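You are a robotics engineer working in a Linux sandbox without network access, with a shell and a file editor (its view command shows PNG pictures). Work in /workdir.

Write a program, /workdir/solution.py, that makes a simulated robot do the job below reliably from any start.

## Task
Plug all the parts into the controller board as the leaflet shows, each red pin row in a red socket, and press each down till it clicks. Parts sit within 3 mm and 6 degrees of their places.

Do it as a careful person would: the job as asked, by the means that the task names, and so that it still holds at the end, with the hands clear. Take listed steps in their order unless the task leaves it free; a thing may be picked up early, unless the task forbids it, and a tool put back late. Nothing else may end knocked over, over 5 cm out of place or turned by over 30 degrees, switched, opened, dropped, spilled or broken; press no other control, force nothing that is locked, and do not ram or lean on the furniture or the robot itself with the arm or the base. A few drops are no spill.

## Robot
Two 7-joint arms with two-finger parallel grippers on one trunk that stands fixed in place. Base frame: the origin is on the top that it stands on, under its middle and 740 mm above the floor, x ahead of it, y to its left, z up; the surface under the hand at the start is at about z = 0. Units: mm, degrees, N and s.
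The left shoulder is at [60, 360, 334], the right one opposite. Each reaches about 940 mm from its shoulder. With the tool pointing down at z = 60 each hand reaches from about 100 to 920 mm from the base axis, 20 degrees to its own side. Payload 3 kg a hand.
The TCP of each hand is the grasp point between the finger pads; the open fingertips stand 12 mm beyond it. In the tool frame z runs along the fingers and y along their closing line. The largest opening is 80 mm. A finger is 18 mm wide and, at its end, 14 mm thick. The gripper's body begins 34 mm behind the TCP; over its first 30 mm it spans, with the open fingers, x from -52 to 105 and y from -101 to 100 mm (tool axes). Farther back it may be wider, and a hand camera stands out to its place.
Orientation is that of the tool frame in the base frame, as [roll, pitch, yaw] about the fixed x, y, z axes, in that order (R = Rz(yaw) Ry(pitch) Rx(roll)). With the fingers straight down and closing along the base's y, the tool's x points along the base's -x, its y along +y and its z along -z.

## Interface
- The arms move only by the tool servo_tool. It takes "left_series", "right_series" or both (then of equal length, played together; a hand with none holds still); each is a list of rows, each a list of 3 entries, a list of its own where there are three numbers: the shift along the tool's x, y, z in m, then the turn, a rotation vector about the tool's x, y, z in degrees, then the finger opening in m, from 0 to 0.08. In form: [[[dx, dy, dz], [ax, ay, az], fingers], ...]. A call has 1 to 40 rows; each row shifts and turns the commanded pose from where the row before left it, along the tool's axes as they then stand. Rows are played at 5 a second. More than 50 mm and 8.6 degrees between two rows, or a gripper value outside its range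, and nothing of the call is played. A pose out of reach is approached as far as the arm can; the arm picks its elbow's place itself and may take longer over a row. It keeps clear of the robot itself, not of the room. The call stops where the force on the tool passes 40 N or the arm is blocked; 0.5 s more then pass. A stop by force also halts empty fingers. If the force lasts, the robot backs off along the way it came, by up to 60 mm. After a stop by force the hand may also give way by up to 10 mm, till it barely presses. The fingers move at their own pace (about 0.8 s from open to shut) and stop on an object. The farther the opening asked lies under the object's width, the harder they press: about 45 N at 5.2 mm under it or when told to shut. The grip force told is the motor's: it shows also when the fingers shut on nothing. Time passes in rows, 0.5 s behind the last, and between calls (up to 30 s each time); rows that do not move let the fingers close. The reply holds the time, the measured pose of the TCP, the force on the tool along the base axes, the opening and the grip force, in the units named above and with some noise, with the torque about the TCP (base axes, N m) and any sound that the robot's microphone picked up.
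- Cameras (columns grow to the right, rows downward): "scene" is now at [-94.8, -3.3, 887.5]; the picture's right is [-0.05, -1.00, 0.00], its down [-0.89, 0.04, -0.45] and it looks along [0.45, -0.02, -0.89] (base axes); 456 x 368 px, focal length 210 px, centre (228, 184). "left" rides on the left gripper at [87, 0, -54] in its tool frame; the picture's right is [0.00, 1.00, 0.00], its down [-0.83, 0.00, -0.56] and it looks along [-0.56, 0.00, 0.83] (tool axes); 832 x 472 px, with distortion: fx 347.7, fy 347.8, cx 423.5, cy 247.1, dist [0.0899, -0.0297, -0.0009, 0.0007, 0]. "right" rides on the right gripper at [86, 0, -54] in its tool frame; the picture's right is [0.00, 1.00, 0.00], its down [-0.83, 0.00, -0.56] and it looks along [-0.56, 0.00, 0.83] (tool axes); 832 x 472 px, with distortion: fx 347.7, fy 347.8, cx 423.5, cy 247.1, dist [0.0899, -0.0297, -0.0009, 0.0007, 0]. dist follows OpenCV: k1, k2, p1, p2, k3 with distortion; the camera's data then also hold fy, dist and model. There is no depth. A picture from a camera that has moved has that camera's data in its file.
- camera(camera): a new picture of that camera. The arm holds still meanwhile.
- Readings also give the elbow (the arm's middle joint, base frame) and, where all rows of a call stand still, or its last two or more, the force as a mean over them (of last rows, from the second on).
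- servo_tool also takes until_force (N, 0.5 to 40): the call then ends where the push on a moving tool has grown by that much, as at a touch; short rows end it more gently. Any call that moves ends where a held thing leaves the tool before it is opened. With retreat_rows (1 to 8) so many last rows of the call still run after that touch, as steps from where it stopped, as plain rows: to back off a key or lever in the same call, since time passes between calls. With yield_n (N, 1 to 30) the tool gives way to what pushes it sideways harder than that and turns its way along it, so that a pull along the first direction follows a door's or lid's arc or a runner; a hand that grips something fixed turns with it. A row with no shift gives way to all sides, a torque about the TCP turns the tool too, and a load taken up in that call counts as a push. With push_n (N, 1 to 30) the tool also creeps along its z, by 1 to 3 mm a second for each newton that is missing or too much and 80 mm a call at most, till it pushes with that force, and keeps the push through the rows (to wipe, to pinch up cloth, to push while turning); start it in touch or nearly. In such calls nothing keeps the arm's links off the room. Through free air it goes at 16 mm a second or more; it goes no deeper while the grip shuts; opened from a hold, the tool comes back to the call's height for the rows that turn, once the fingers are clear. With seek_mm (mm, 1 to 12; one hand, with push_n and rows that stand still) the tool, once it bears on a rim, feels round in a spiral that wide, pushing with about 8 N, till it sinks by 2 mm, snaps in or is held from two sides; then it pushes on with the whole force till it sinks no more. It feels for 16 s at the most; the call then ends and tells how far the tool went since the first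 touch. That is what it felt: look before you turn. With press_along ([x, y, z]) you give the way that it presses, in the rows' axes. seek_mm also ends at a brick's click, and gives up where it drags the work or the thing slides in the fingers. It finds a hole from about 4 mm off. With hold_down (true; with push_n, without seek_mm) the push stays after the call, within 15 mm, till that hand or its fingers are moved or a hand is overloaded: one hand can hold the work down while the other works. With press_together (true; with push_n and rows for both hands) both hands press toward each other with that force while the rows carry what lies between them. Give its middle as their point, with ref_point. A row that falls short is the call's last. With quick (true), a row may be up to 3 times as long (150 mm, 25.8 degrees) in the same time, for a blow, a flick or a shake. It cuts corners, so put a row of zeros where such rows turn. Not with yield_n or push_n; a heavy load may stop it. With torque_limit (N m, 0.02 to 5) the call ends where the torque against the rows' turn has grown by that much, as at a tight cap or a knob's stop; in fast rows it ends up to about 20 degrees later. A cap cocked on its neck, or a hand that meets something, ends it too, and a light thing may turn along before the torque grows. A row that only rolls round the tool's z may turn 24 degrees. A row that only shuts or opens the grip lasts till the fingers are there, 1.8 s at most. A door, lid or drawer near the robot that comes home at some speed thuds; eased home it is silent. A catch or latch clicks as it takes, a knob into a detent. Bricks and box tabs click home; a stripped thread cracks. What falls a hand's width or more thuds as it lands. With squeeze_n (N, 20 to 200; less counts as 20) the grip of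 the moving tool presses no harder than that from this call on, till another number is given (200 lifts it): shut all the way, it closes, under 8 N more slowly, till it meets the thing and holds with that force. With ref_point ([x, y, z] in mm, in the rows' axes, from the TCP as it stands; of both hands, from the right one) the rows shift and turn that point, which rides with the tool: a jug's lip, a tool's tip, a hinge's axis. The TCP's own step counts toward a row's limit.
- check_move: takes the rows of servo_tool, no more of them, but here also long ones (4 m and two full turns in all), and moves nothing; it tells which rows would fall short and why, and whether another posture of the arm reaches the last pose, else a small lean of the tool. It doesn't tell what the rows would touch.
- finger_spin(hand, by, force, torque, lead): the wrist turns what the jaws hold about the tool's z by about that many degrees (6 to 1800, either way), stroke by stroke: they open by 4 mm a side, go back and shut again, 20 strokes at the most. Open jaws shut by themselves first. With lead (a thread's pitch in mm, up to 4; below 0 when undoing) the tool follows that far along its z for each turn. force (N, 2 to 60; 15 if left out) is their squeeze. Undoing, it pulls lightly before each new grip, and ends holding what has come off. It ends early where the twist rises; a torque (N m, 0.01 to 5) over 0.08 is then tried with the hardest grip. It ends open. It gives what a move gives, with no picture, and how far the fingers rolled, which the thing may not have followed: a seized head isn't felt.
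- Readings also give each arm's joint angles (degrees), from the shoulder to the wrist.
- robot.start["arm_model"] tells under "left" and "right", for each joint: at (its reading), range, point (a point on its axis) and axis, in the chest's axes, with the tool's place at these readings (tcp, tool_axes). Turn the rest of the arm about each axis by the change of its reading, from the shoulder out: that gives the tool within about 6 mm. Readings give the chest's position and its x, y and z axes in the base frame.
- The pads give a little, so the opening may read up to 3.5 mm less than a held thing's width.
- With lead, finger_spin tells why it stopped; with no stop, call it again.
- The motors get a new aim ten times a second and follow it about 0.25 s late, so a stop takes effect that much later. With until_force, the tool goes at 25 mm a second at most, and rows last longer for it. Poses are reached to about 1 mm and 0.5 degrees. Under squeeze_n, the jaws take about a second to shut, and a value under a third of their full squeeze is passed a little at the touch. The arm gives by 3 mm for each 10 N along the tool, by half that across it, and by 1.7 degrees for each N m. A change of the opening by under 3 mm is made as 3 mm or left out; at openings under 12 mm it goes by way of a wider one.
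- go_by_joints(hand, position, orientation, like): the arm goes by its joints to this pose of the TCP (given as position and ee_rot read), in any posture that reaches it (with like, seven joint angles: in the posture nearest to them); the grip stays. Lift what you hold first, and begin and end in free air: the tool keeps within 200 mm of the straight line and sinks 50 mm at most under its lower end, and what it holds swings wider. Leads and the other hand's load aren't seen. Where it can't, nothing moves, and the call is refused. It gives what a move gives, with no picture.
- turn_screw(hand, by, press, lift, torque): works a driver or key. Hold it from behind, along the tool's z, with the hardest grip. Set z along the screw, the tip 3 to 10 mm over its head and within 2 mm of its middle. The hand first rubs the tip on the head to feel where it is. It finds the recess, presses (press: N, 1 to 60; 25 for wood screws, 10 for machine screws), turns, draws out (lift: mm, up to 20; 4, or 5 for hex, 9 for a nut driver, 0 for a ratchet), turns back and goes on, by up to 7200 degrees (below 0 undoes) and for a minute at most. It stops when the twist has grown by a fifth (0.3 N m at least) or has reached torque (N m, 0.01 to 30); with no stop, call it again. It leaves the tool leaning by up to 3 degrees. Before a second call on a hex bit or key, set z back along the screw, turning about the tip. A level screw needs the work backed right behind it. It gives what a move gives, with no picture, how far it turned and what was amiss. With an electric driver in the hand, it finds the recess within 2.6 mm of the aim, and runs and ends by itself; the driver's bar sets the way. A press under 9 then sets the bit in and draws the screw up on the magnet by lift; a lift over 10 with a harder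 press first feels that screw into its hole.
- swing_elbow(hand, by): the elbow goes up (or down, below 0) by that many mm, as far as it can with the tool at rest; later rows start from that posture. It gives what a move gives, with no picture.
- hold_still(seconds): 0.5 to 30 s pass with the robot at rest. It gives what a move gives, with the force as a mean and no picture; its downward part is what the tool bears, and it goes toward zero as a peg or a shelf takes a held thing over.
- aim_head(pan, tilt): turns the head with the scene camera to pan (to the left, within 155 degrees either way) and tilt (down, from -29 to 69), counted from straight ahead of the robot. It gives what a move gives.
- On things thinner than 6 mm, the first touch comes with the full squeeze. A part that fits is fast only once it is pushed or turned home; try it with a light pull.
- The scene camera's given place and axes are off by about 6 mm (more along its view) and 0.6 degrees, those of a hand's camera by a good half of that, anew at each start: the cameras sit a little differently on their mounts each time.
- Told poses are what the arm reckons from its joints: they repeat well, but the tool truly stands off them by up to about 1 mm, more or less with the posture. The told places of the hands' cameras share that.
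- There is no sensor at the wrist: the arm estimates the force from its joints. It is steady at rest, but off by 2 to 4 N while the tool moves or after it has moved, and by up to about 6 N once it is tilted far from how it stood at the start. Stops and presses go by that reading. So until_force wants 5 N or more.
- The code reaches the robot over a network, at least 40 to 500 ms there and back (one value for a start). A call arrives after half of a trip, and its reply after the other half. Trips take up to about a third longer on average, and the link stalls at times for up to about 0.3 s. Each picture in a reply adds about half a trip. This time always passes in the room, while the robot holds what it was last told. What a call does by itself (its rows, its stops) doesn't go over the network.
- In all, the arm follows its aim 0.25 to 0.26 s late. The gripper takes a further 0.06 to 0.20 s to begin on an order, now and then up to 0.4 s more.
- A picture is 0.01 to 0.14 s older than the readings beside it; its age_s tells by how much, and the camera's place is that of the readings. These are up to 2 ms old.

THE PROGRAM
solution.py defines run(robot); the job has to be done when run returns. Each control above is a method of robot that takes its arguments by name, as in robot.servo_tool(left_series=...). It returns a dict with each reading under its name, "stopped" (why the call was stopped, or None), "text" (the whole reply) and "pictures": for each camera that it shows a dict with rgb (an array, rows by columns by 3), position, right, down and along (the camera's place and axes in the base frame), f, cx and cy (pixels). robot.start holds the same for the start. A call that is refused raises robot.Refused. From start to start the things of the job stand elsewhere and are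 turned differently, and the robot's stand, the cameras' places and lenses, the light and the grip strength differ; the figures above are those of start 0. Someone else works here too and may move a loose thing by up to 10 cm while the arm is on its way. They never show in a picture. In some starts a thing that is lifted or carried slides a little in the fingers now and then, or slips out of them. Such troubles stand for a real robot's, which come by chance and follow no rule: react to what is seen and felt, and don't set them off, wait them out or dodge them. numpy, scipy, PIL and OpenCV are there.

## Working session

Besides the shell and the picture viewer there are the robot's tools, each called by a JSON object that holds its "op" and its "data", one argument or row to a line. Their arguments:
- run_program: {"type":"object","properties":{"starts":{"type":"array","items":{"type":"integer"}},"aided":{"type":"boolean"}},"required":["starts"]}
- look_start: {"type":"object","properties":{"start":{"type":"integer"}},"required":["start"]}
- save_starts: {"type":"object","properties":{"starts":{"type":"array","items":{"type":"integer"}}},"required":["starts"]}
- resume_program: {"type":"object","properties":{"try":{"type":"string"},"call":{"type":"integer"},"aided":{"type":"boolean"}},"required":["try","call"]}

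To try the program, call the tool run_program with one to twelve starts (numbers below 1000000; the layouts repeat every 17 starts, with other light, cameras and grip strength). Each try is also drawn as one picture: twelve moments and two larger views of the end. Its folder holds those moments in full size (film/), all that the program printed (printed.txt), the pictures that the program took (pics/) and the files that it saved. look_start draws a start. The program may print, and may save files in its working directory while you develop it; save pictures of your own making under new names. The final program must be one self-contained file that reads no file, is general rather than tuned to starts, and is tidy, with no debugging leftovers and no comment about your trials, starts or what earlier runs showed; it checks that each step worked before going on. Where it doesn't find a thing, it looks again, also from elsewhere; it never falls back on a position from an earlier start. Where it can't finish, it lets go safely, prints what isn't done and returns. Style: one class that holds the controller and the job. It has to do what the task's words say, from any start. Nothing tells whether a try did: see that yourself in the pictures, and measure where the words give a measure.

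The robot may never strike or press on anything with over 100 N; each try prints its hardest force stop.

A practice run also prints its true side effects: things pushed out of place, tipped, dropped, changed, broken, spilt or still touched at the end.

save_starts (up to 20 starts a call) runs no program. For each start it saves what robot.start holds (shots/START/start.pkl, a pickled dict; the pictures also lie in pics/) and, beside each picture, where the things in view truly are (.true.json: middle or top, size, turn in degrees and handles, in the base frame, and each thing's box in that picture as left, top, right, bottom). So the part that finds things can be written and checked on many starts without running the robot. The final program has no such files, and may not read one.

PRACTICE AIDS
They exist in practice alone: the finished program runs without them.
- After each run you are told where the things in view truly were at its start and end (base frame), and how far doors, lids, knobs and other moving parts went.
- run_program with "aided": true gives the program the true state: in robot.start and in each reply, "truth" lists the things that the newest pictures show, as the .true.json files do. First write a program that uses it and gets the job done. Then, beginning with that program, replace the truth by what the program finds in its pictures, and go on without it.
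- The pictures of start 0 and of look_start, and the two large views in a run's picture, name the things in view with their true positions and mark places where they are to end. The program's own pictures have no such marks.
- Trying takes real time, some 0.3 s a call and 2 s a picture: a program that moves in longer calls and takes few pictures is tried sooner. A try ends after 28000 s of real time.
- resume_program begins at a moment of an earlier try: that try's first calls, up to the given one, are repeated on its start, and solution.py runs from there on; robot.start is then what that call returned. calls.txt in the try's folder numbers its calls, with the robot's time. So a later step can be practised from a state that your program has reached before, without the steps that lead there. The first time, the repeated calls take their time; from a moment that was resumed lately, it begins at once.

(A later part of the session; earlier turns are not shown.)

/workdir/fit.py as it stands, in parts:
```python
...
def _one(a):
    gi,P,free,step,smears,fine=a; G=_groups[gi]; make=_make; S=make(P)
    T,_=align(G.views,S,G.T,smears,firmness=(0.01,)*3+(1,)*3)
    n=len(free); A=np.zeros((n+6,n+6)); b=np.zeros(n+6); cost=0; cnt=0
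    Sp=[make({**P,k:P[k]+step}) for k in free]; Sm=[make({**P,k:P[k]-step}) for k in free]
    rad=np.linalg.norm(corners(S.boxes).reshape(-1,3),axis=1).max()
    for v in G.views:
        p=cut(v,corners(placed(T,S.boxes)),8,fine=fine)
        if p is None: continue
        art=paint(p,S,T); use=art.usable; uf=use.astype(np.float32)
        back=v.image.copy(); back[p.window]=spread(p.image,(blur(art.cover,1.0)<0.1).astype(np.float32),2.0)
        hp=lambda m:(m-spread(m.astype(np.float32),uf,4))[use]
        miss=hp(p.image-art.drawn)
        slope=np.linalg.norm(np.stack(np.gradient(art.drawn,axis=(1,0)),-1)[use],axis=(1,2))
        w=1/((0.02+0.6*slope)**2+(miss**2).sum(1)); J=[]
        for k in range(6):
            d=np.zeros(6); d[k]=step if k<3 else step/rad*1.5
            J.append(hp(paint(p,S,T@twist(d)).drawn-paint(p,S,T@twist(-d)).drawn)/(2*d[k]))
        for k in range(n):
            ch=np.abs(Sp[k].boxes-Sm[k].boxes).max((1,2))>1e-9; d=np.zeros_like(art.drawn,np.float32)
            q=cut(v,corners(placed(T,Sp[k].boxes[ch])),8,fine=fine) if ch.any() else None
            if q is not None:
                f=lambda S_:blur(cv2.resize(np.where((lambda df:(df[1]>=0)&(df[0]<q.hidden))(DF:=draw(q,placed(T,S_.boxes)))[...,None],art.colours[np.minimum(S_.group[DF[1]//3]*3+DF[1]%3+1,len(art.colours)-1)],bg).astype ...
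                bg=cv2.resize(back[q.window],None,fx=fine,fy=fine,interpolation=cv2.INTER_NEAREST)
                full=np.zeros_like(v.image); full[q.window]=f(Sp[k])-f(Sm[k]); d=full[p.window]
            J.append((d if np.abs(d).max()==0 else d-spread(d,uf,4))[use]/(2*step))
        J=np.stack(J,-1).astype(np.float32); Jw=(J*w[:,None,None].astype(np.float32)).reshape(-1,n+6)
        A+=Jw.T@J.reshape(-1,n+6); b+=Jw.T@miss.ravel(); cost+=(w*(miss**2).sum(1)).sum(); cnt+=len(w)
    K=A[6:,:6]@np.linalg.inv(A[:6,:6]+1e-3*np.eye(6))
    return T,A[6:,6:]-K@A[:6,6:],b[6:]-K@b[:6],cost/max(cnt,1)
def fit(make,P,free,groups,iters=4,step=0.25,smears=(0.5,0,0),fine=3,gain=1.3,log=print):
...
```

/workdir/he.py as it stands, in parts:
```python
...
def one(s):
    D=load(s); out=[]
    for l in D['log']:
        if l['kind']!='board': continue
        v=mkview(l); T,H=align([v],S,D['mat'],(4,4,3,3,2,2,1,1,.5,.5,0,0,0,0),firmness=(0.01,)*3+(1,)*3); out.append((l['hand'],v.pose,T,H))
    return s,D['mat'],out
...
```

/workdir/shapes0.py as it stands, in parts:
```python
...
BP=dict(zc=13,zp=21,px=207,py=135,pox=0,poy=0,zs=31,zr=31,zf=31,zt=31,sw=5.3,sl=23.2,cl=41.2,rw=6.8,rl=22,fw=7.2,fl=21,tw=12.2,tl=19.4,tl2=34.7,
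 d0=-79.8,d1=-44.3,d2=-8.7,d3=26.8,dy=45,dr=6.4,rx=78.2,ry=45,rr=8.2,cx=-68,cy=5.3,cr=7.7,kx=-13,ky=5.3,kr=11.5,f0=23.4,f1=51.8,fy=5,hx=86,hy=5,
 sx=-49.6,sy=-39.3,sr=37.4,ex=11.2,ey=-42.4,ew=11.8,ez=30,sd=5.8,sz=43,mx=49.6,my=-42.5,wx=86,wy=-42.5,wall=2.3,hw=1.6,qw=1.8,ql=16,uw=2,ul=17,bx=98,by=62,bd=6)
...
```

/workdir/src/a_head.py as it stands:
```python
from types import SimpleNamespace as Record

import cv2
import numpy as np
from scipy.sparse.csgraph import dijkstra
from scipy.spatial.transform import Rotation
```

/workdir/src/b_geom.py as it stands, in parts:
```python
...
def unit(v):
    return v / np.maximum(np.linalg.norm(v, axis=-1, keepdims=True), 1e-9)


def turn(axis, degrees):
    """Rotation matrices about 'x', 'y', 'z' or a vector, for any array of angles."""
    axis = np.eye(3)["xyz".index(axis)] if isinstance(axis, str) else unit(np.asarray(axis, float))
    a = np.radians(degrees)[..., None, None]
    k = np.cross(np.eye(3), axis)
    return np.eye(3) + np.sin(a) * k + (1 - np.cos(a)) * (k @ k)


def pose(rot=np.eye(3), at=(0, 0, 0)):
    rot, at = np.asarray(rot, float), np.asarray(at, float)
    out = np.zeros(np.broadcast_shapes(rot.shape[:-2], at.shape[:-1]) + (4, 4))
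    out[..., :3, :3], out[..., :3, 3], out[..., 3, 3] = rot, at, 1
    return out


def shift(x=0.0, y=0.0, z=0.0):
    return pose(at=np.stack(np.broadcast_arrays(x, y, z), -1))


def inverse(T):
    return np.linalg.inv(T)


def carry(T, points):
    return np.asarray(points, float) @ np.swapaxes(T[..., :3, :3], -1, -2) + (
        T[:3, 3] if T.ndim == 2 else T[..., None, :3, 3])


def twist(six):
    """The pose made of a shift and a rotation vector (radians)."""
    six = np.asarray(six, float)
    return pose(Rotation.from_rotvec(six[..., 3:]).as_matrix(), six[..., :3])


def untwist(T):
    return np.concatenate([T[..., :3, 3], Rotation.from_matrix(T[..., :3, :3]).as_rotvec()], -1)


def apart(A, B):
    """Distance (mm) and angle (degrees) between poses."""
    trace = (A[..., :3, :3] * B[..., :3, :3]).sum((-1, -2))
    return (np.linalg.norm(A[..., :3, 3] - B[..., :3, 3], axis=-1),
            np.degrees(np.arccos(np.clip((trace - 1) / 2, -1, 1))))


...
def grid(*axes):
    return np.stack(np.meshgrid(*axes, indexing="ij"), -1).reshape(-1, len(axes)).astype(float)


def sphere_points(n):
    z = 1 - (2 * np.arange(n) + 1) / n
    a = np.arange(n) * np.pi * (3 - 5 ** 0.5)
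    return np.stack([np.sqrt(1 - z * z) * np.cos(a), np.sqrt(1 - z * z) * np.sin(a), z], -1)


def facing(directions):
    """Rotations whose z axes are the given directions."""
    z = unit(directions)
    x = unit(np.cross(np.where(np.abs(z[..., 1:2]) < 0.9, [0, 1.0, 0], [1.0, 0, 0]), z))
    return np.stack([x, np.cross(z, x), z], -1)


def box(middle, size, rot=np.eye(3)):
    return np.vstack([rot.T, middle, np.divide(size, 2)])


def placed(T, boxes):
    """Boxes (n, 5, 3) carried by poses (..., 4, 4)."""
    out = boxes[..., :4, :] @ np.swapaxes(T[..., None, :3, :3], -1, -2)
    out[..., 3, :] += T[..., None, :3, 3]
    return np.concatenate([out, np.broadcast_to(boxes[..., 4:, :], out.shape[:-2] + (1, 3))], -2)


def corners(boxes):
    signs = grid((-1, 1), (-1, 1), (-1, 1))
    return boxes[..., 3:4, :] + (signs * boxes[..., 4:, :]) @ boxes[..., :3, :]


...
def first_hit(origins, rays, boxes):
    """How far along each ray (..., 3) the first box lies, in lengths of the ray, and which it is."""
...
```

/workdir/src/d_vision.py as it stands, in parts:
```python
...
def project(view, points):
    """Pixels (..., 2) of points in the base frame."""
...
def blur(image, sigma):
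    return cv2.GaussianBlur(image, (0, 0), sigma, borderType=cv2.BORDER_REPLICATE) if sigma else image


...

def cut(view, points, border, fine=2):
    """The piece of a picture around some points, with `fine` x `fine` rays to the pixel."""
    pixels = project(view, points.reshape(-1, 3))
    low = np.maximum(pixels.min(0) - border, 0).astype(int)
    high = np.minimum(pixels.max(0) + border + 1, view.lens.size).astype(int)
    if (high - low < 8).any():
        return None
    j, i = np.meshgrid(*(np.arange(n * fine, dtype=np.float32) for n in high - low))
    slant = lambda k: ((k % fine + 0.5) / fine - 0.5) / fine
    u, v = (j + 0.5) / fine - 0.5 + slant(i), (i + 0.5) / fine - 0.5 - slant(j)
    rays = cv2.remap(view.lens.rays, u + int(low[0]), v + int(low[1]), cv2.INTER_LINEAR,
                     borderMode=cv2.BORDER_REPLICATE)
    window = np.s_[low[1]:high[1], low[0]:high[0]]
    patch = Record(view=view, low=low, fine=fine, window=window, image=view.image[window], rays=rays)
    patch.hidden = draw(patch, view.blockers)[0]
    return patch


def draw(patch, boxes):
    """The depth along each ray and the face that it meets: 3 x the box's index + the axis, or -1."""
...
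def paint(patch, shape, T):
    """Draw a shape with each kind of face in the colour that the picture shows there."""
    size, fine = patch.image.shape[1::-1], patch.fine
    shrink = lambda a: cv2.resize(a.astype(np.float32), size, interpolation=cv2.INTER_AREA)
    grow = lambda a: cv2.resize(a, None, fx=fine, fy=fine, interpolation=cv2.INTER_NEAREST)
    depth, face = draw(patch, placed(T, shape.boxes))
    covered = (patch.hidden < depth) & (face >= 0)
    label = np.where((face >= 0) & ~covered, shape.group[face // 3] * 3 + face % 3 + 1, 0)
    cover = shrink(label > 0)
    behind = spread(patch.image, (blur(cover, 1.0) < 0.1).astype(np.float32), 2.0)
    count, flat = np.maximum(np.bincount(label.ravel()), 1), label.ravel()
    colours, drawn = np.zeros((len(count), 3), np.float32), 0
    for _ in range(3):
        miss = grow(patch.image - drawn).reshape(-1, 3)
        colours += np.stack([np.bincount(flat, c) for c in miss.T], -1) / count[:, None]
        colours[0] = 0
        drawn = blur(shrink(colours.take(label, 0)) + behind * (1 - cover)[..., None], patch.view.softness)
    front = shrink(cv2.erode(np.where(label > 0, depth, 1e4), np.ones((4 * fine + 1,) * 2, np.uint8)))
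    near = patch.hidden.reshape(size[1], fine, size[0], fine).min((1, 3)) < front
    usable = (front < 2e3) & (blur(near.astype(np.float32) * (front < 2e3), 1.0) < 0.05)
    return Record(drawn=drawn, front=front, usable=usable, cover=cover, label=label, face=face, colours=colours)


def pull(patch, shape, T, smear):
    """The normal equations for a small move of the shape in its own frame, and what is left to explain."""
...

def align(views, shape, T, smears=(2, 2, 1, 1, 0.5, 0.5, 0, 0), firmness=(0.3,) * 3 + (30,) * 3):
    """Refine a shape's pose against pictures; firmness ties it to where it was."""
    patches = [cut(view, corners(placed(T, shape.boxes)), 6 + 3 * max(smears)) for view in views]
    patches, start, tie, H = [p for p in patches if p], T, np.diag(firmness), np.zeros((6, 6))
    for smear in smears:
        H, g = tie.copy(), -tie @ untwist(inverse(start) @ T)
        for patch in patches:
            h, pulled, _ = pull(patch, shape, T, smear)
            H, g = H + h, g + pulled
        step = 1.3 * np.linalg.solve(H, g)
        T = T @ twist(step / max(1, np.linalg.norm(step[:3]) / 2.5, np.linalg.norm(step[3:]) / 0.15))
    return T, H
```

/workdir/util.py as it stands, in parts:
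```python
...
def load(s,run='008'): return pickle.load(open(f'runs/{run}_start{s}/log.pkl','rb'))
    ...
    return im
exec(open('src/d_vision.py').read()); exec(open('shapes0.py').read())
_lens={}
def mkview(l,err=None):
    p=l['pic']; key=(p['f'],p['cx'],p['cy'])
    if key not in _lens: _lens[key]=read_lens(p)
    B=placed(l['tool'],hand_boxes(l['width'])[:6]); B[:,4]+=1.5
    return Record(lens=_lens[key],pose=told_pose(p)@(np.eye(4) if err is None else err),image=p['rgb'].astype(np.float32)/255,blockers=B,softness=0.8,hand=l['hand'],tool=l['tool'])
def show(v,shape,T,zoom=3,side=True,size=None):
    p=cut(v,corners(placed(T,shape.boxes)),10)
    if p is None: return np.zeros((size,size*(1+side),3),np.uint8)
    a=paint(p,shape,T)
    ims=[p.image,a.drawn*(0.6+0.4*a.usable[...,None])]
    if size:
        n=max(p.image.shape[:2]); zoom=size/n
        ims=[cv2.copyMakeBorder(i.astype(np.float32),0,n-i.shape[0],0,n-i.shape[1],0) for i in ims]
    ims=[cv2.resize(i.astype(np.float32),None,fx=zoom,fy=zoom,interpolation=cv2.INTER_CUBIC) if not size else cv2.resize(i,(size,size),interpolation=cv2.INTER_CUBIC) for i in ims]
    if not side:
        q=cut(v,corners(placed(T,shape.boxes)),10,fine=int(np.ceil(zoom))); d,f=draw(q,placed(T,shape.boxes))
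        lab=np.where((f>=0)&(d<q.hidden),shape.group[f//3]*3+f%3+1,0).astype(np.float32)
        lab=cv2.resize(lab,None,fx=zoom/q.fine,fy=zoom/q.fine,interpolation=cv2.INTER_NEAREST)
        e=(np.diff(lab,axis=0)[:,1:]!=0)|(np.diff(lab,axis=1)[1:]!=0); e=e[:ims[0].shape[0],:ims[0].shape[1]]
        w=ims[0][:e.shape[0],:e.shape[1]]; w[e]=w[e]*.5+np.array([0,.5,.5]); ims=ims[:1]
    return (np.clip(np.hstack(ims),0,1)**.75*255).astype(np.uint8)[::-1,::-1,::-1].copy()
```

View /workdir/pics/m1.png

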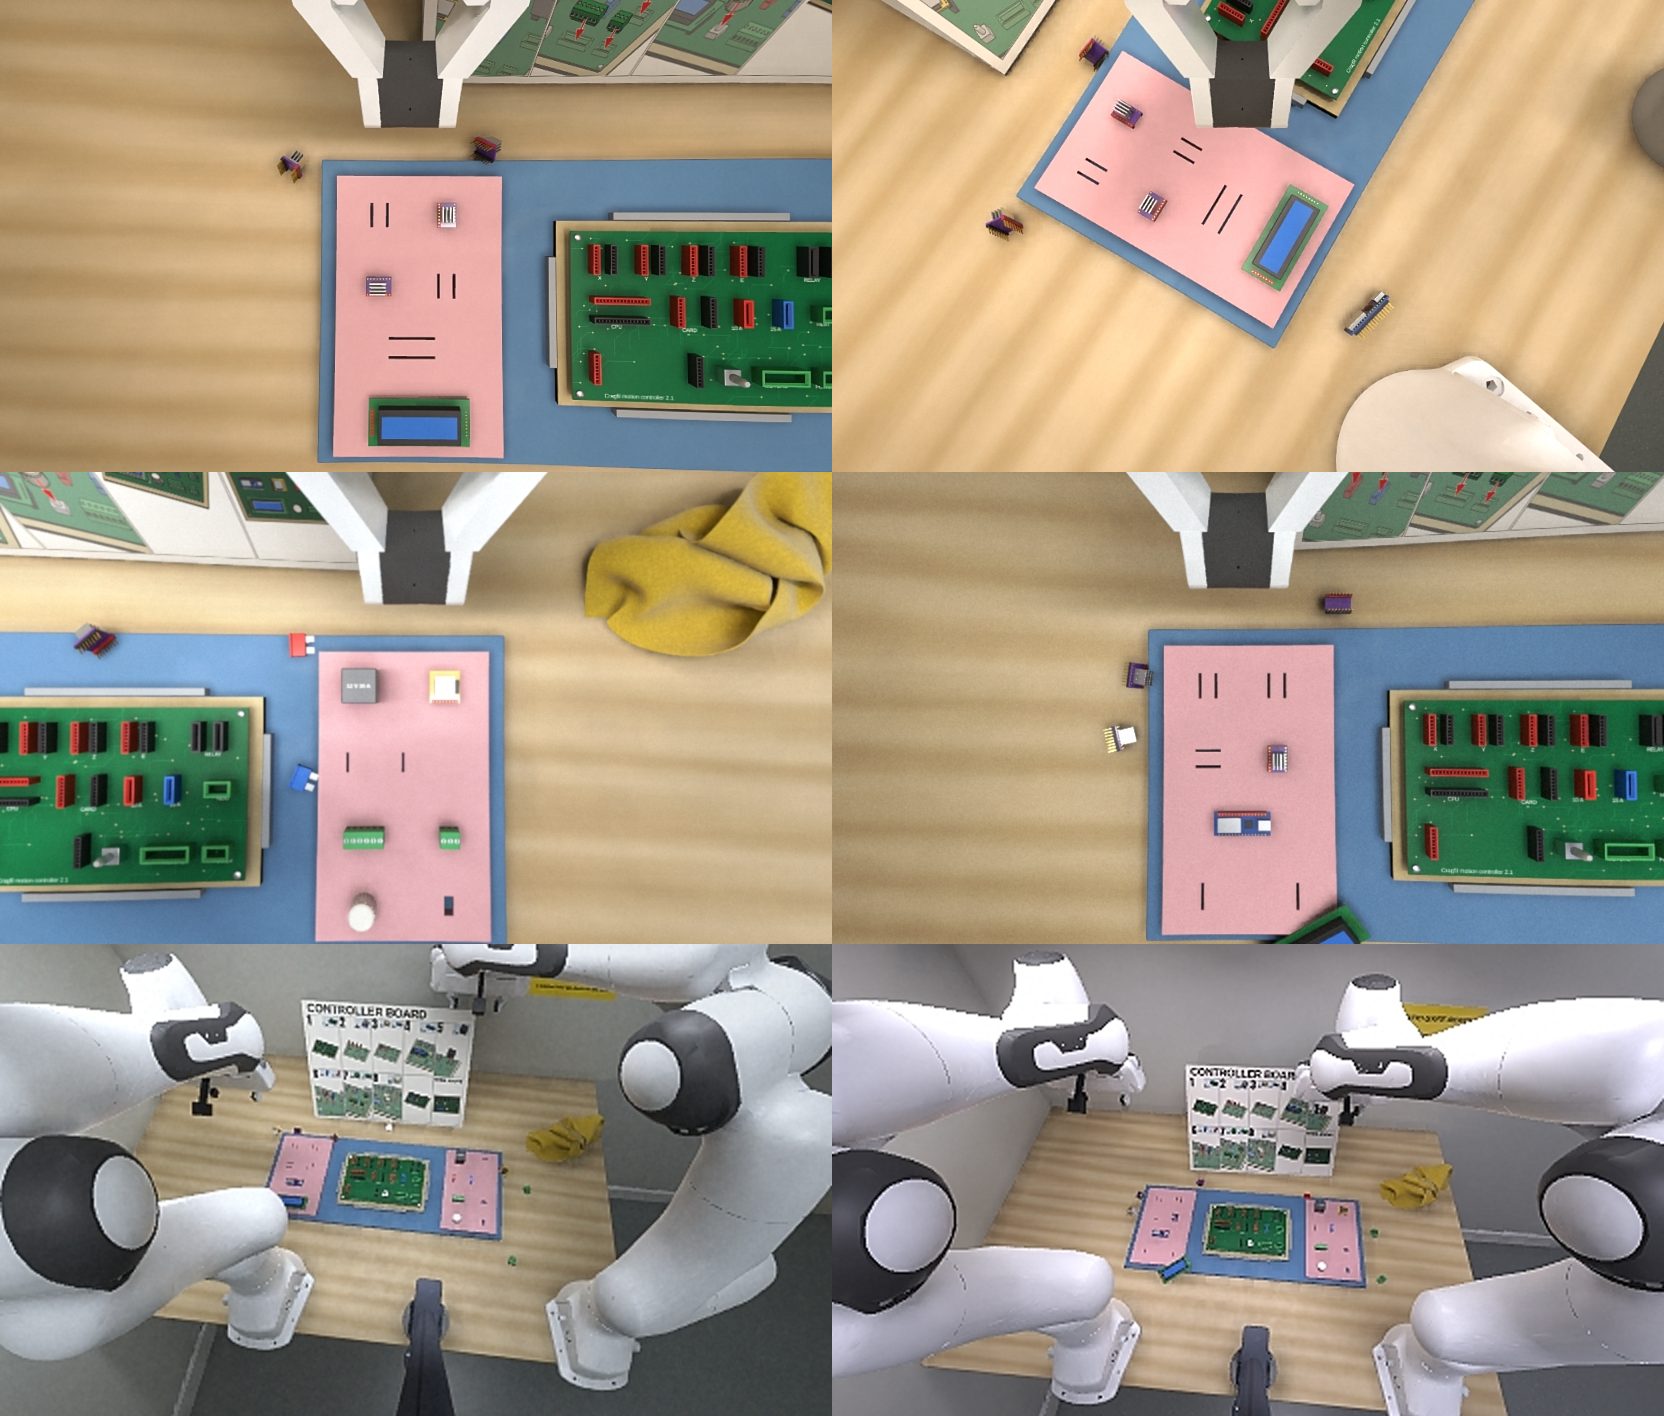

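```bash
cd /workdir; cat > src/c_colours.py <<'E'
# ---------------------------------------------------------------------------------------------
# Colours and shapes
# ---------------------------------------------------------------------------------------------
# Red, green and blue in even light; how far the depth of colour, the hue and the brightness stray
COLOURS = dict(
    table=(200, 170, 122, 0.05, 0.025, 0.15), mat=(92, 130, 170, 0.06, 0.025, 0.15),
    foam=(225, 162, 168, 0.05, 0.025, 0.15), ply=(195, 170, 125, 0.08, 0.04, 0.35),
    pcb=(35, 115, 62, 0.22, 0.07, 0.3), green=(65, 150, 75, 0.15, 0.06, 0.3),
    red=(175, 40, 35, 0.3, 0.08, 0.35), blue=(40, 90, 180, 0.16, 0.06, 0.3),
    navy=(30, 60, 115, 0.22, 0.08, 0.35), purple=(95, 55, 125, 0.15, 0.12, 0.35),
    yellow=(185, 150, 25, 0.17, 0.06, 0.3), gold=(150, 115, 55, 0.2, 0.1, 0.5),
    black=(45, 45, 45, 0.1, 0.1, 0.45), slate=(80, 80, 82, 0.05, 0.05, 0.35),
    metal=(165, 160, 155, 0.08, 0.06, 0.4), white=(195, 190, 182, 0.06, 0.04, 0.3))
COLOUR = {name: k for k, name in enumerate([*COLOURS, "any"])}
ANY = COLOUR["any"]
PAINTS = np.array(list(COLOURS.values()), np.float32)[:, :3] / 255
STRAYS = np.array(list(COLOURS.values()), np.float32)[:, 3:]


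def row(count, pitch=2.54):
    return (np.arange(count) - (count - 1) / 2) * pitch


def shape_of(*pieces):
    """Each piece: colour, (length, width) or a diameter, the x's and y's of its copies, bottom, top."""
    boxes, colour, group = [], [], []
    for k, (name, size, xs, ys, bottom, top) in enumerate(pieces):
        turns = np.arange(0, 180, 22.5) if np.isscalar(size) else [0]
        size = size * np.array([0.98, 0.195]) if np.isscalar(size) else size
        for x, y, a in grid(np.atleast_1d(xs), np.atleast_1d(ys), turns):
            boxes.append(box((x, y, (bottom + top) / 2), (*size, top - bottom), turn("z", a)))
            colour.append(COLOUR[name])
            group.append(k)
    return shaped(np.array(boxes), np.array(colour), np.array(group))


def shaped(boxes, colour=ANY, group=None):
    points = corners(boxes).reshape(-1, 3)
    return Record(boxes=boxes, colour=np.broadcast_to(colour, len(boxes)), glimpses={},
                  group=np.arange(len(boxes)) if group is None else group,
                  middle=(points.min(0) + points.max(0)) / 2, size=np.ptp(points, axis=0))


def joined(*shapes):
    """One shape made of (pose, shape) pairs."""
    first = np.cumsum([0] + [shape.group.max() + 1 for _, shape in shapes])
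    return shaped(np.vstack([placed(T, shape.boxes) for T, shape in shapes]),
                  np.concatenate([shape.colour for _, shape in shapes]),
                  np.concatenate([shape.group + k for (_, shape), k in zip(shapes, first)]))
E
python3 - <<'E'
s=open('/workdir/src/d_vision.py').read()
s=s.replace('''def cut(view, points, border, fine=2):
    """The piece of a picture around some points, with `fine` x `fine` rays to the pixel."""
    pixels = project(view, points.reshape(-1, 3))
''','''def cut(view, points, border, around, fine=2):
    """The piece of a picture near some points, with the known things `around` drawn into it."""
    points = points.reshape(-1, 3)
    pixels = project(view, points)
    scale = view.lens.K[0, 0] / max((points.mean(0) - view.pose[:3, 3]) @ view.pose[:3, 2], 50)
    border = 4 + border * scale
''')
s=s.replace('''    patch = Record(view=view, low=low, fine=fine, window=window, image=view.image[window], rays=rays)
    patch.hidden = draw(patch, view.blockers)[0]
    return patch
''','''    patch = Record(view=view, low=low, fine=fine, window=window, image=view.image[window], rays=rays,
                   scale=scale, evidence={})
    around = joined((np.eye(4), around), (np.eye(4), view.robot))
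    patch.hidden, face = draw(patch, around.boxes)
    patch.expected = np.where(face >= 0, around.colour[face // 3], ANY)
    return patch


def cuts(views, points, border, around, fine=2):
    return [patch for patch in (cut(view, points, border, around, fine) for view in views) if patch]
''')
s=s.replace("covered = (patch.hidden < depth) & (face >= 0)","covered = (patch.hidden < depth - 1) & (face >= 0)")
s=s.replace("    near = patch.hidden.reshape(size[1], fine, size[0], fine).min((1, 3)) < front\n",
"""    foreign = np.where(patch.expected == ANY, patch.hidden, np.inf)
    near = foreign.reshape(size[1], fine, size[0], fine).min((1, 3)) < front
""")
s=s[:s.index('def align(')]+'''def align(shape, patches, T, smears=(2, 2, 1, 1, 0.5, 0.5, 0, 0), firmness=(0.3,) * 3 + (30,) * 3):
    """Refine a shape's pose by its edges; firmness ties it to where it was."""
    start, tie, H = T, np.diag(firmness) if np.ndim(firmness) == 1 else firmness, np.zeros((6, 6))
    for smear in smears:
        H, g = tie.copy(), -tie @ untwist(inverse(start) @ T)
        for patch in patches:
            h, pulled, _ = pull(patch, shape, T, smear)
            H, g = H + h, g + pulled
        step = 1.3 * np.linalg.solve(H, g)
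        T = T @ twist(step / max(1, np.linalg.norm(step[:3]) / 2.5, np.linalg.norm(step[3:]) / 0.15))
    return T, H


def tones(rgb):
    """Two numbers for the tint and one for the brightness."""
    grey = rgb.mean(-1, keepdims=True)
    tint = rgb @ np.array([[0.7071, 0.4082], [-0.7071, 0.4082], [0, -0.8165]], np.float32)
    return np.concatenate([tint / (grey + 0.04), np.log(grey + 0.02)], -1)


def even_light(patch):
    """The patch's picture with the light's tint and the shadows taken out, as told by the known surfaces."""
    expected = patch.expected[::patch.fine, ::patch.fine]
    plain = expected <= COLOUR["pcb"]
    gain = np.log((patch.image + 0.02) / (PAINTS[expected * plain] + 0.02))
    usual = np.median(gain[plain], 0) if plain.sum() > 200 else np.full(3, -0.2, np.float32)
    gain -= usual
    fits = plain & (np.ptp(gain, axis=-1) < 0.25) & (np.abs(gain.mean(-1)) < 0.9)
    weight = fits * np.where(expected == COLOUR["pcb"], np.float32(0.1), np.float32(1))
    small = cv2.resize(np.dstack([gain * weight[..., None], weight]), None, fx=0.25, fy=0.25,
                       interpolation=cv2.INTER_AREA)
    small = cv2.resize(blur(small, max(1, 1.5 * patch.scale)), expected.shape[::-1])
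    return (patch.image + 0.02) / np.exp(usual + small[..., :3] / (small[..., 3:] + 0.01)) - 0.02


def evidence(patch, smear=0.0):
    """For each pixel and colour, how much likelier that colour is than what should be seen there."""
    if not patch.evidence:
        tone, expected = tones(even_light(patch)), patch.expected[::patch.fine, ::patch.fine]
        reach = np.ones((2 * int(0.8 * patch.scale + 1.5) + 1,) * 2, np.uint8)
        near = lambda k: cv2.dilate((expected == k).astype(np.uint8), reach) > 0
        likeness = np.empty((ANY + 1,) + expected.shape, np.float32)
        for k, (middle, strays) in enumerate(zip(tones(PAINTS), STRAYS)):
            c, s = unit(middle[:2] + np.float32(1e-4))
            off = (tone - middle) @ (np.array([[c, -s, 0], [s, c, 0], [0, 0, 1]], np.float32) / strays)
            likeness[k] = -5 * np.log1p((off * off).sum(-1) / 7) - np.log(strays.prod())
        likeness[ANY] = likeness[COLOUR["pcb"]:ANY].max(0)
        slots = np.maximum(likeness[COLOUR["mat"]], likeness[COLOUR["black"]]) - 2.5
        usual = np.where(near(COLOUR["foam"]), np.maximum(slots, 0), 0)
        for k in np.unique(expected):
            usual = np.where(near(k), np.maximum(usual, likeness[k] - (k == ANY)), usual)
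        patch.evidence[0.0] = np.clip(likeness - usual, -3, 3).astype(np.float32)
    if smear not in patch.evidence:
        patch.evidence[smear] = np.array([blur(layer, smear * patch.scale) for layer in patch.evidence[0.0]])
    return patch.evidence[smear]


WAYS = sphere_points(240)


def glimpse(shape, way):
    """Evenly spread points of a shape as it looks along one of WAYS: places, colours, area of each."""
    if way not in shape.glimpses:
        count, axes = 120 if shape.size.max() < 100 else 1200, facing(WAYS[way])
        flat = corners(shape.boxes).reshape(-1, 3) @ axes
        steps = np.arange(5 * count)[:, None] * [0.7548777, 0.5698403, 0] % 1
        origins = (flat.min(0) + steps * np.ptp(flat, axis=0) - [0, 0, 1]) @ axes.T
        t, which = first_hit(origins, WAYS[way], shape.boxes)
        hit = np.nonzero(np.isfinite(t))[0]
        area = len(hit) / len(t) * np.ptp(flat, axis=0)[:2].prod() / count
        hit = np.resize(hit, count)
        shape.glimpses[way] = ((origins[hit] + t[hit, None] * WAYS[way]).astype(np.float32),
                               shape.colour[which[hit]], area)
    return shape.glimpses[way]


def glimpses(shape, view, T):
    """For each of the poses T, the points of the shape that the camera sees, their colours and area."""
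    toward = np.einsum("ni,nij->nj", carry(T, shape.middle[None])[:, 0] - view.pose[:3, 3], T[:, :3, :3])
    ways, index = np.unique((toward @ WAYS.T).argmax(1), return_inverse=True)
    points, colours, area = (np.array(v)[index] for v in zip(*(glimpse(shape, way) for way in ways)))
    return carry(T.astype(np.float32), points), colours, area


def rate(shape, patches, T, smear):
    """A quick score for each of many poses: the evidence under the shape's points, times their area."""
    if len(T) > 1500:
        return np.concatenate([rate(shape, patches, some, smear) for some in np.array_split(T, len(T) // 1000 + 1)])
    scores = np.zeros(len(T))
    for patch in patches:
        view, layers = patch.view, evidence(patch, smear)
        points, colours, area = glimpses(shape, view, T)
        u, v = np.moveaxis(np.rint(project(view, points) - patch.low).astype(int), -1, 0)
        inside = (u >= 0) & (v >= 0) & (u < layers.shape[2]) & (v < layers.shape[1])
        u, v = u * inside, v * inside
        seen = inside & ((points - view.pose[:3, 3]) @ view.pose[:3, 2] < patch.hidden[v * patch.fine, u * patch.fine] + 2)
        scores += (layers[colours, v, u] * seen).sum(1) * area
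    return scores


def climb(shape, patches, T, mm, degrees, smears, axes=np.eye(3), tries=40):
    """Improve each of the poses by ever smaller random steps along and about the axes; the best come first."""
    random = np.random.default_rng(0)
    steps = np.r_[np.broadcast_to(mm, 3), np.radians(np.broadcast_to(degrees, 3))]
    for k, smear in enumerate(smears):
        noise = random.normal(size=(len(T), tries, 6)) * steps * 0.65 ** k * (random.random((len(T), tries, 6)) < 0.6)
        noise[:, 0] = 0
        frame = pose(axes, carry(T, shape.middle[None]))
        trials = frame @ twist(noise.reshape(-1, 6)).reshape(len(T), tries, 4, 4) @ inverse(frame) @ T[:, None]
        scores = rate(shape, patches, trials.reshape(-1, 4, 4), smear).reshape(len(T), tries)
        order = np.argsort(-scores.max(1))
        T = trials[order, scores.argmax(1)[order]]
    return T


def distinct(T, mm, degrees, count):
    """The first few of the poses that differ from all before them."""
    kept = []
    while len(T) and len(kept) < count:
        kept.append(T[0])
        off, turned = apart(T, T[0])
        T = T[(off > mm) | (turned > degrees)]
    return np.array(kept)


def judge(shape, patches, T):
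    """A pose's full score, the mean evidence on the shape, the share of it in sight, and the spill round it."""
    score = area = whole = spill = rim = 1e-6
    for patch in patches:
        layers, fine = evidence(patch), patch.fine
        depth, face = draw(patch, placed(T, shape.boxes))
        v, u = np.nonzero((face >= 0) & (depth < patch.hidden + 1))
        each = 1 / (patch.scale * fine) ** 2
        score += layers[shape.colour[face[v, u] // 3], v // fine, u // fine].sum() * each
        area += len(v) * each
        _, colours, sizes = glimpses(shape, patch.view, T[None])
        whole += sizes[0] * colours.size
        away = cv2.distanceTransform((face[::fine, ::fine] < 0).astype(np.uint8), cv2.DIST_L2, 3)
        ring = (away > 1.5 + 0.7 * patch.scale) & (away < 1.5 + 3.5 * patch.scale)
        spill += np.maximum(layers[:, ring][np.unique(shape.colour)].max(0), 0).sum()
        rim += ring.sum()
    return Record(pose=T, score=score, mean=score / area, seen=area / whole, spill=spill / rim)
'''
open('/workdir/src/d_vision.py','w').write(s)
s=open('/workdir/shapes0.py').read()
s=s[s.index('BP='):].replace("'tan'","'ply'")
s+='''
KIT=shape_of(('mat',(610,250),0,0,0,10),('foam',(137,220),row(2,445),0,10,19),('metal',(132,5),0,row(2,157),10,16),('metal',(5,90),row(2,229),0,10,16))
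TABLE=shape_of(('table',(3000,3000),0,0,-50,0))
I4=np.eye(4)
if os.path.exists('bp.pkl'): BP.update(pickle.load(open('bp.pkl','rb')))
'''
open('/workdir/shapes0.py','w').write(s)
s=open('/workdir/util.py').read()
s=s.replace("exec(open('src/d_vision.py').read())","exec(open('src/c_colours.py').read()+open('src/d_vision.py').read())")
s=s.replace("blockers=B","robot=shaped(B)").replace("def show(v,shape,T,zoom=3,side=True,size=None):","def show(v,shape,T,zoom=3,side=True,size=None,around=None):\n    around=around or TABLE")
s=s.replace("shape.boxes)),10)","shape.boxes)),3,around)").replace("shape.boxes)),10,fine","shape.boxes)),3,around,fine")
open('/workdir/util.py','w').write(s)
s=open('/workdir/fit.py').read()
s=s.replace("T,_=align(G.views,S,G.T,smears,","around=getattr(G,'around',TABLE); T,_=align(S,cuts(G.views,corners(placed(G.T,S.boxes)),4,around),G.T,smears,")
s=s.replace(",8,fine=fine)",",3,around,fine=fine)").replace("df[0]<q.hidden","df[0]<q.hidden+1")
open('/workdir/fit.py','w').write(s)
s=open('/workdir/he.py').read()
s=s.replace("v=mkview(l); T,H=align([v],S,D['mat'],(4,4,3,3,2,2,1,1,.5,.5,0,0,0,0),firmness=(0.01,)*3+(1,)*3);",
"""v=mkview(l); M=D['mat']; t=time.time(); p=cuts([v],corners(placed(M,S.boxes)),20,joined((I4,TABLE),(M,shaped(KIT.boxes[:3],KIT.colour[:3]))))
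        T0=climb(S,p,np.array([M]*3),(4,4,3),(.2,.2,1),(3,3,1.5,1.5,.7,.7))[0]
        T,H=align(S,p,T0,(2,2,1,1,.5,.5,0,0,0,0),firmness=(0.01,)*3+(1,)*3); j=judge(S,p,T); print(s,np.round(untwist(inverse(T0@shift(z=25))@T@shift(z=25))*[1,1,1,57,57,57],1),round(j.mean,2),round(time.time()-t,1));""")
open('/workdir/he.py','w').write(s)
import pickle
P=pickle.load(open('/workdir/bp.pkl','rb'))
for k in 'zp zs zr zf zt ez sz'.split(): P[k]+=1.5
P.update(pox=0,poy=0,zc=14)
for k in 'd0 d1 d2 d3 rx cx kx f0 f1 hx sx ex mx wx'.split(): P[k]-=.9
for k in 'dy ry cy ky fy hy sy ey my wy'.split(): P[k]-=.5
pickle.dump(P,open('/workdir/bp.pkl','wb'))
E
OMP_NUM_THREADS=1 OPENBLAS_NUM_THREADS=1 python3 he.py
```

```text
0 [ 0.1  0.2 -1.3 -0.1  0.5  0.1] 2.32 1.6
0 [-0.2  0.5 -2.7  0.4  0.6 -0.1] -1.2 1.3
0 [-0.6 -0.6 -5.4 -0.2  0.   0.1] -0.91 1.2
0 [-0.3 -3.   4.2  0.4  0.9 -0.5] -2.71 1.0
0 [ 2.4 -0.1  2.4 -2.3  0.3  1. ] -2.31 1.2
0 [-0.1 -0.3 -3.9  0.1  0.2 -0.1] 0.61 1.0
8 [-0.3 -2.5  3.1  0.6  0.3  0. ] -2.75 0.9
8 [ 0.1 -0.2 -1.6  0.4  0.1  0.2] -0.13 1.0
8 [-0.2 -0.1 -1.2  0.1 -0.2  0.1] 2.49 1.6
8 [-0.1 -1.8  3.4  0.1  0.5  0.1] -2.77 0.9
8 [ 2.2 -0.2  2.9 -0.4 -1.3 -0. ] -2.68 1.1
8 [-0.1 -0.4 -4.8  0.1  0.4 -0.1] -1.14 1.0
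12 [ 0.1 -0.2 -2.  -0.5  0.6 -0. ] 2.26 1.2
12 [-1.6 -0.2  1.1  0.4  1.1 -0.3] -0.69 1.0
12 [-0.1 -0.7 -3.6 -0.2  0.1 -0.2] 0.86 1.0
12 [-0.2 -3.4  4.2  0.6  0.4 -0.2] -2.67 0.9
12 [ 2.8  1.1  1.  -1.1  1.7  0.9] -2.23 0.9
12 [ 0.  -0.5 -2.8 -0.3 -0.1 -0.2] 0.89 1.0
13 [-0.3  0.2 -1.7 -0.3 -0.2 -0. ] 2.23 1.3
13 [-3.3 -1.6  3.2  1.1 -1.2 -0.9] -2.08 1.0
13 [ 0.4  0.  -6.1 -0.   0.3 -0.1] -1.85 1.1
13 [-0.3 -1.4  4.1 -1.  -0.4 -0.1] -2.78 0.8
13 [ 1.3  0.9  1.1 -0.6 -0.4 -0.5] -2.64 0.9
13 [-0.6 -0.2 -2.2 -0.   0.3  0.3] -0.86 1.0
1 [-0.  -0.5 -1.   0.   0.   0.1] 2.5 1.6
1 [ 0.1  0.7 -2.  -0.2 -0.2  0. ] -0.79 1.3
1 [ 0.1 -0.4 -5.1 -0.1  0.5 -0. ] -0.77 1.2
1 [-0.6 -2.5  4.1 -0.4  0.1 -0.4] -2.68 1.0
1 [2.9 0.1 0.8 1.2 0.7 0.6] -2.31 1.1
1 [-0.6 -0.3 -2.8  0.3 -0.5  0.2] 0.6 1.0
4 [-0.7 -2.7  4.   2.5 -0.  -0.3] -2.73 0.9
4 [-2.5 -0.3  3.9  1.1 -1.1  0.2] -2.37 1.1
4 [-0.1 -0.4 -1.4  0.4  0.1  0. ] 2.53 1.5
4 [-0.3 -1.5  5.1 -0.5 -0.1  0. ] -2.71 0.9
4 [ 0.1  0.1 -2.4  0.2 -0.9  0. ] -1.63 1.1
4 [-0.2 -0.5 -4.6  0.1  0.4 -0. ] -0.6 1.1
9 [-0.2 -3.6  5.1  0.2  0.5 -0.2] -2.69 0.9
9 [-0.6 -0.4 -4.6  0.8  0.4  0.4] -1.01 0.9
9 [-0.1 -0.3 -1.9  0.4  0.2 -0.1] 2.56 1.4
9 [ 0.1 -2.9  4.6 -0.2  0.5 -0.2] -2.65 0.9
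9 [-0.1  0.2 -2.8 -0.1 -0.3  0.1] -0.2 1.0
9 [-0.4 -0.2 -4.4  0.1 -0.1 -0.1] -0.34 1.0
14 [-0.7 -2.2  2.8  0.3  0.2 -0.6] -2.63 0.9
14 [ 0.1 -0.1 -1.8  0.2  0.3  0.1] 1.03 1.0
14 [-0.1 -0.3 -3.5 -0.2 -0.   0. ] 0.87 1.0
14 [ 0.1 -1.2  1.4 -1.4  0.3  0.5] -2.74 0.8
14 [ 0.5 -0.2 -0.6 -0.1 -0.3 -0.1] 2.31 1.2
14 [-0.3 -0.  -1.4  0.   0.2 -0.2] 2.56 1.3
0 [ 1.  -0.8  0.4  3.1 -0.9  4.7 -0.2 -0.3 -3.5 -1.1  1.9 -0.6  2.  -3.2
 -2.2]
1 [ 0.4 -0.6 -0.1 -1.8  2.7  2.4  0.3 -0.   0.9 -1.6  1.5 -0.1 -0.9 -0.4
 -1.5]
4 [ 0.6  0.8 -0.2  1.2  7.6  0.2  6.4  0.4 -0.5  1.2  2.   1.5 -2.4  1.1
  0.8]
8 [ 0.9  1.4  0.2  0.6 -1.2  3.5  0.3 -0.9 -0.5  2.7  4.5  0.8 -0.6 -0.3
 -2.8]
9 [-0.4  1.1  0.8 -1.9 -2.1  0.9 -0.7 -2.2 -0.4  1.5 -0.6  0.3 -1.2 -0.4
  0. ]
12 [-0.6  0.8  0.3  0.9 -0.4 -3.  -3.2 -0.1 -2.2  2.9  4.4  0.3  3.8 -1.9
 -2.4]
13 [-1.   1.3  2.1 -0.4  0.1  4.7 -0.7  0.1 -2.7  1.9 -7.  -1.4 -2.5  2.1
 -1.8]
14 [ 0.8 -0.2  0.1  3.  -0.2 -1.5  0.1 -0.  -0.3 -0.4  0.8  4.5 -0.6 -0.1
  0.5]
scale%,z [-2.4976401   3.38510307] 3.594077341387302
[0.52300172 0.83140524]
[[ -0.   -0.6  -0.8   0.2   0.2  -0.5]
 [ -1.6  -0.7   1.1   1.4   6.4   0. ]
 [  1.2  -2.   -0.2  -2.2   0.9   0.5]
 [  0.    0.4   0.1   1.    0.8   7.4]
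 [ -1.7   0.8  -3.  -12.    0.4  -5.2]
 [  2.1   4.7   3.    3.2   6.7  -0. ]]
```

```bash
cd /workdir && ls && wc -l src/* *.py
```

```text
base.py
bp.pkl
build.py
cal.pkl
e1.py
e2.py
e3.py
e4.py
fb.log
fb.py
fit.py
he.pkl
he.py
kin.py
mont.py
pics
runs
sh.py
shapes0.py
shots
solution.py
src
start0
t1.py
util.py
     8 src/a_head.py
   240 src/b_geom.py
    49 src/c_colours.py
   279 src/d_vision.py
   209 src/f_motion.py
    44 base.py
     7 build.py
    34 e1.py
    53 e2.py
    87 e3.py
    75 e4.py
    13 fb.py
    43 fit.py
    28 he.py
    39 kin.py
     7 mont.py
    10 sh.py
    71 shapes0.py
   673 solution.py
    10 t1.py
    50 util.py
  2029 total
```

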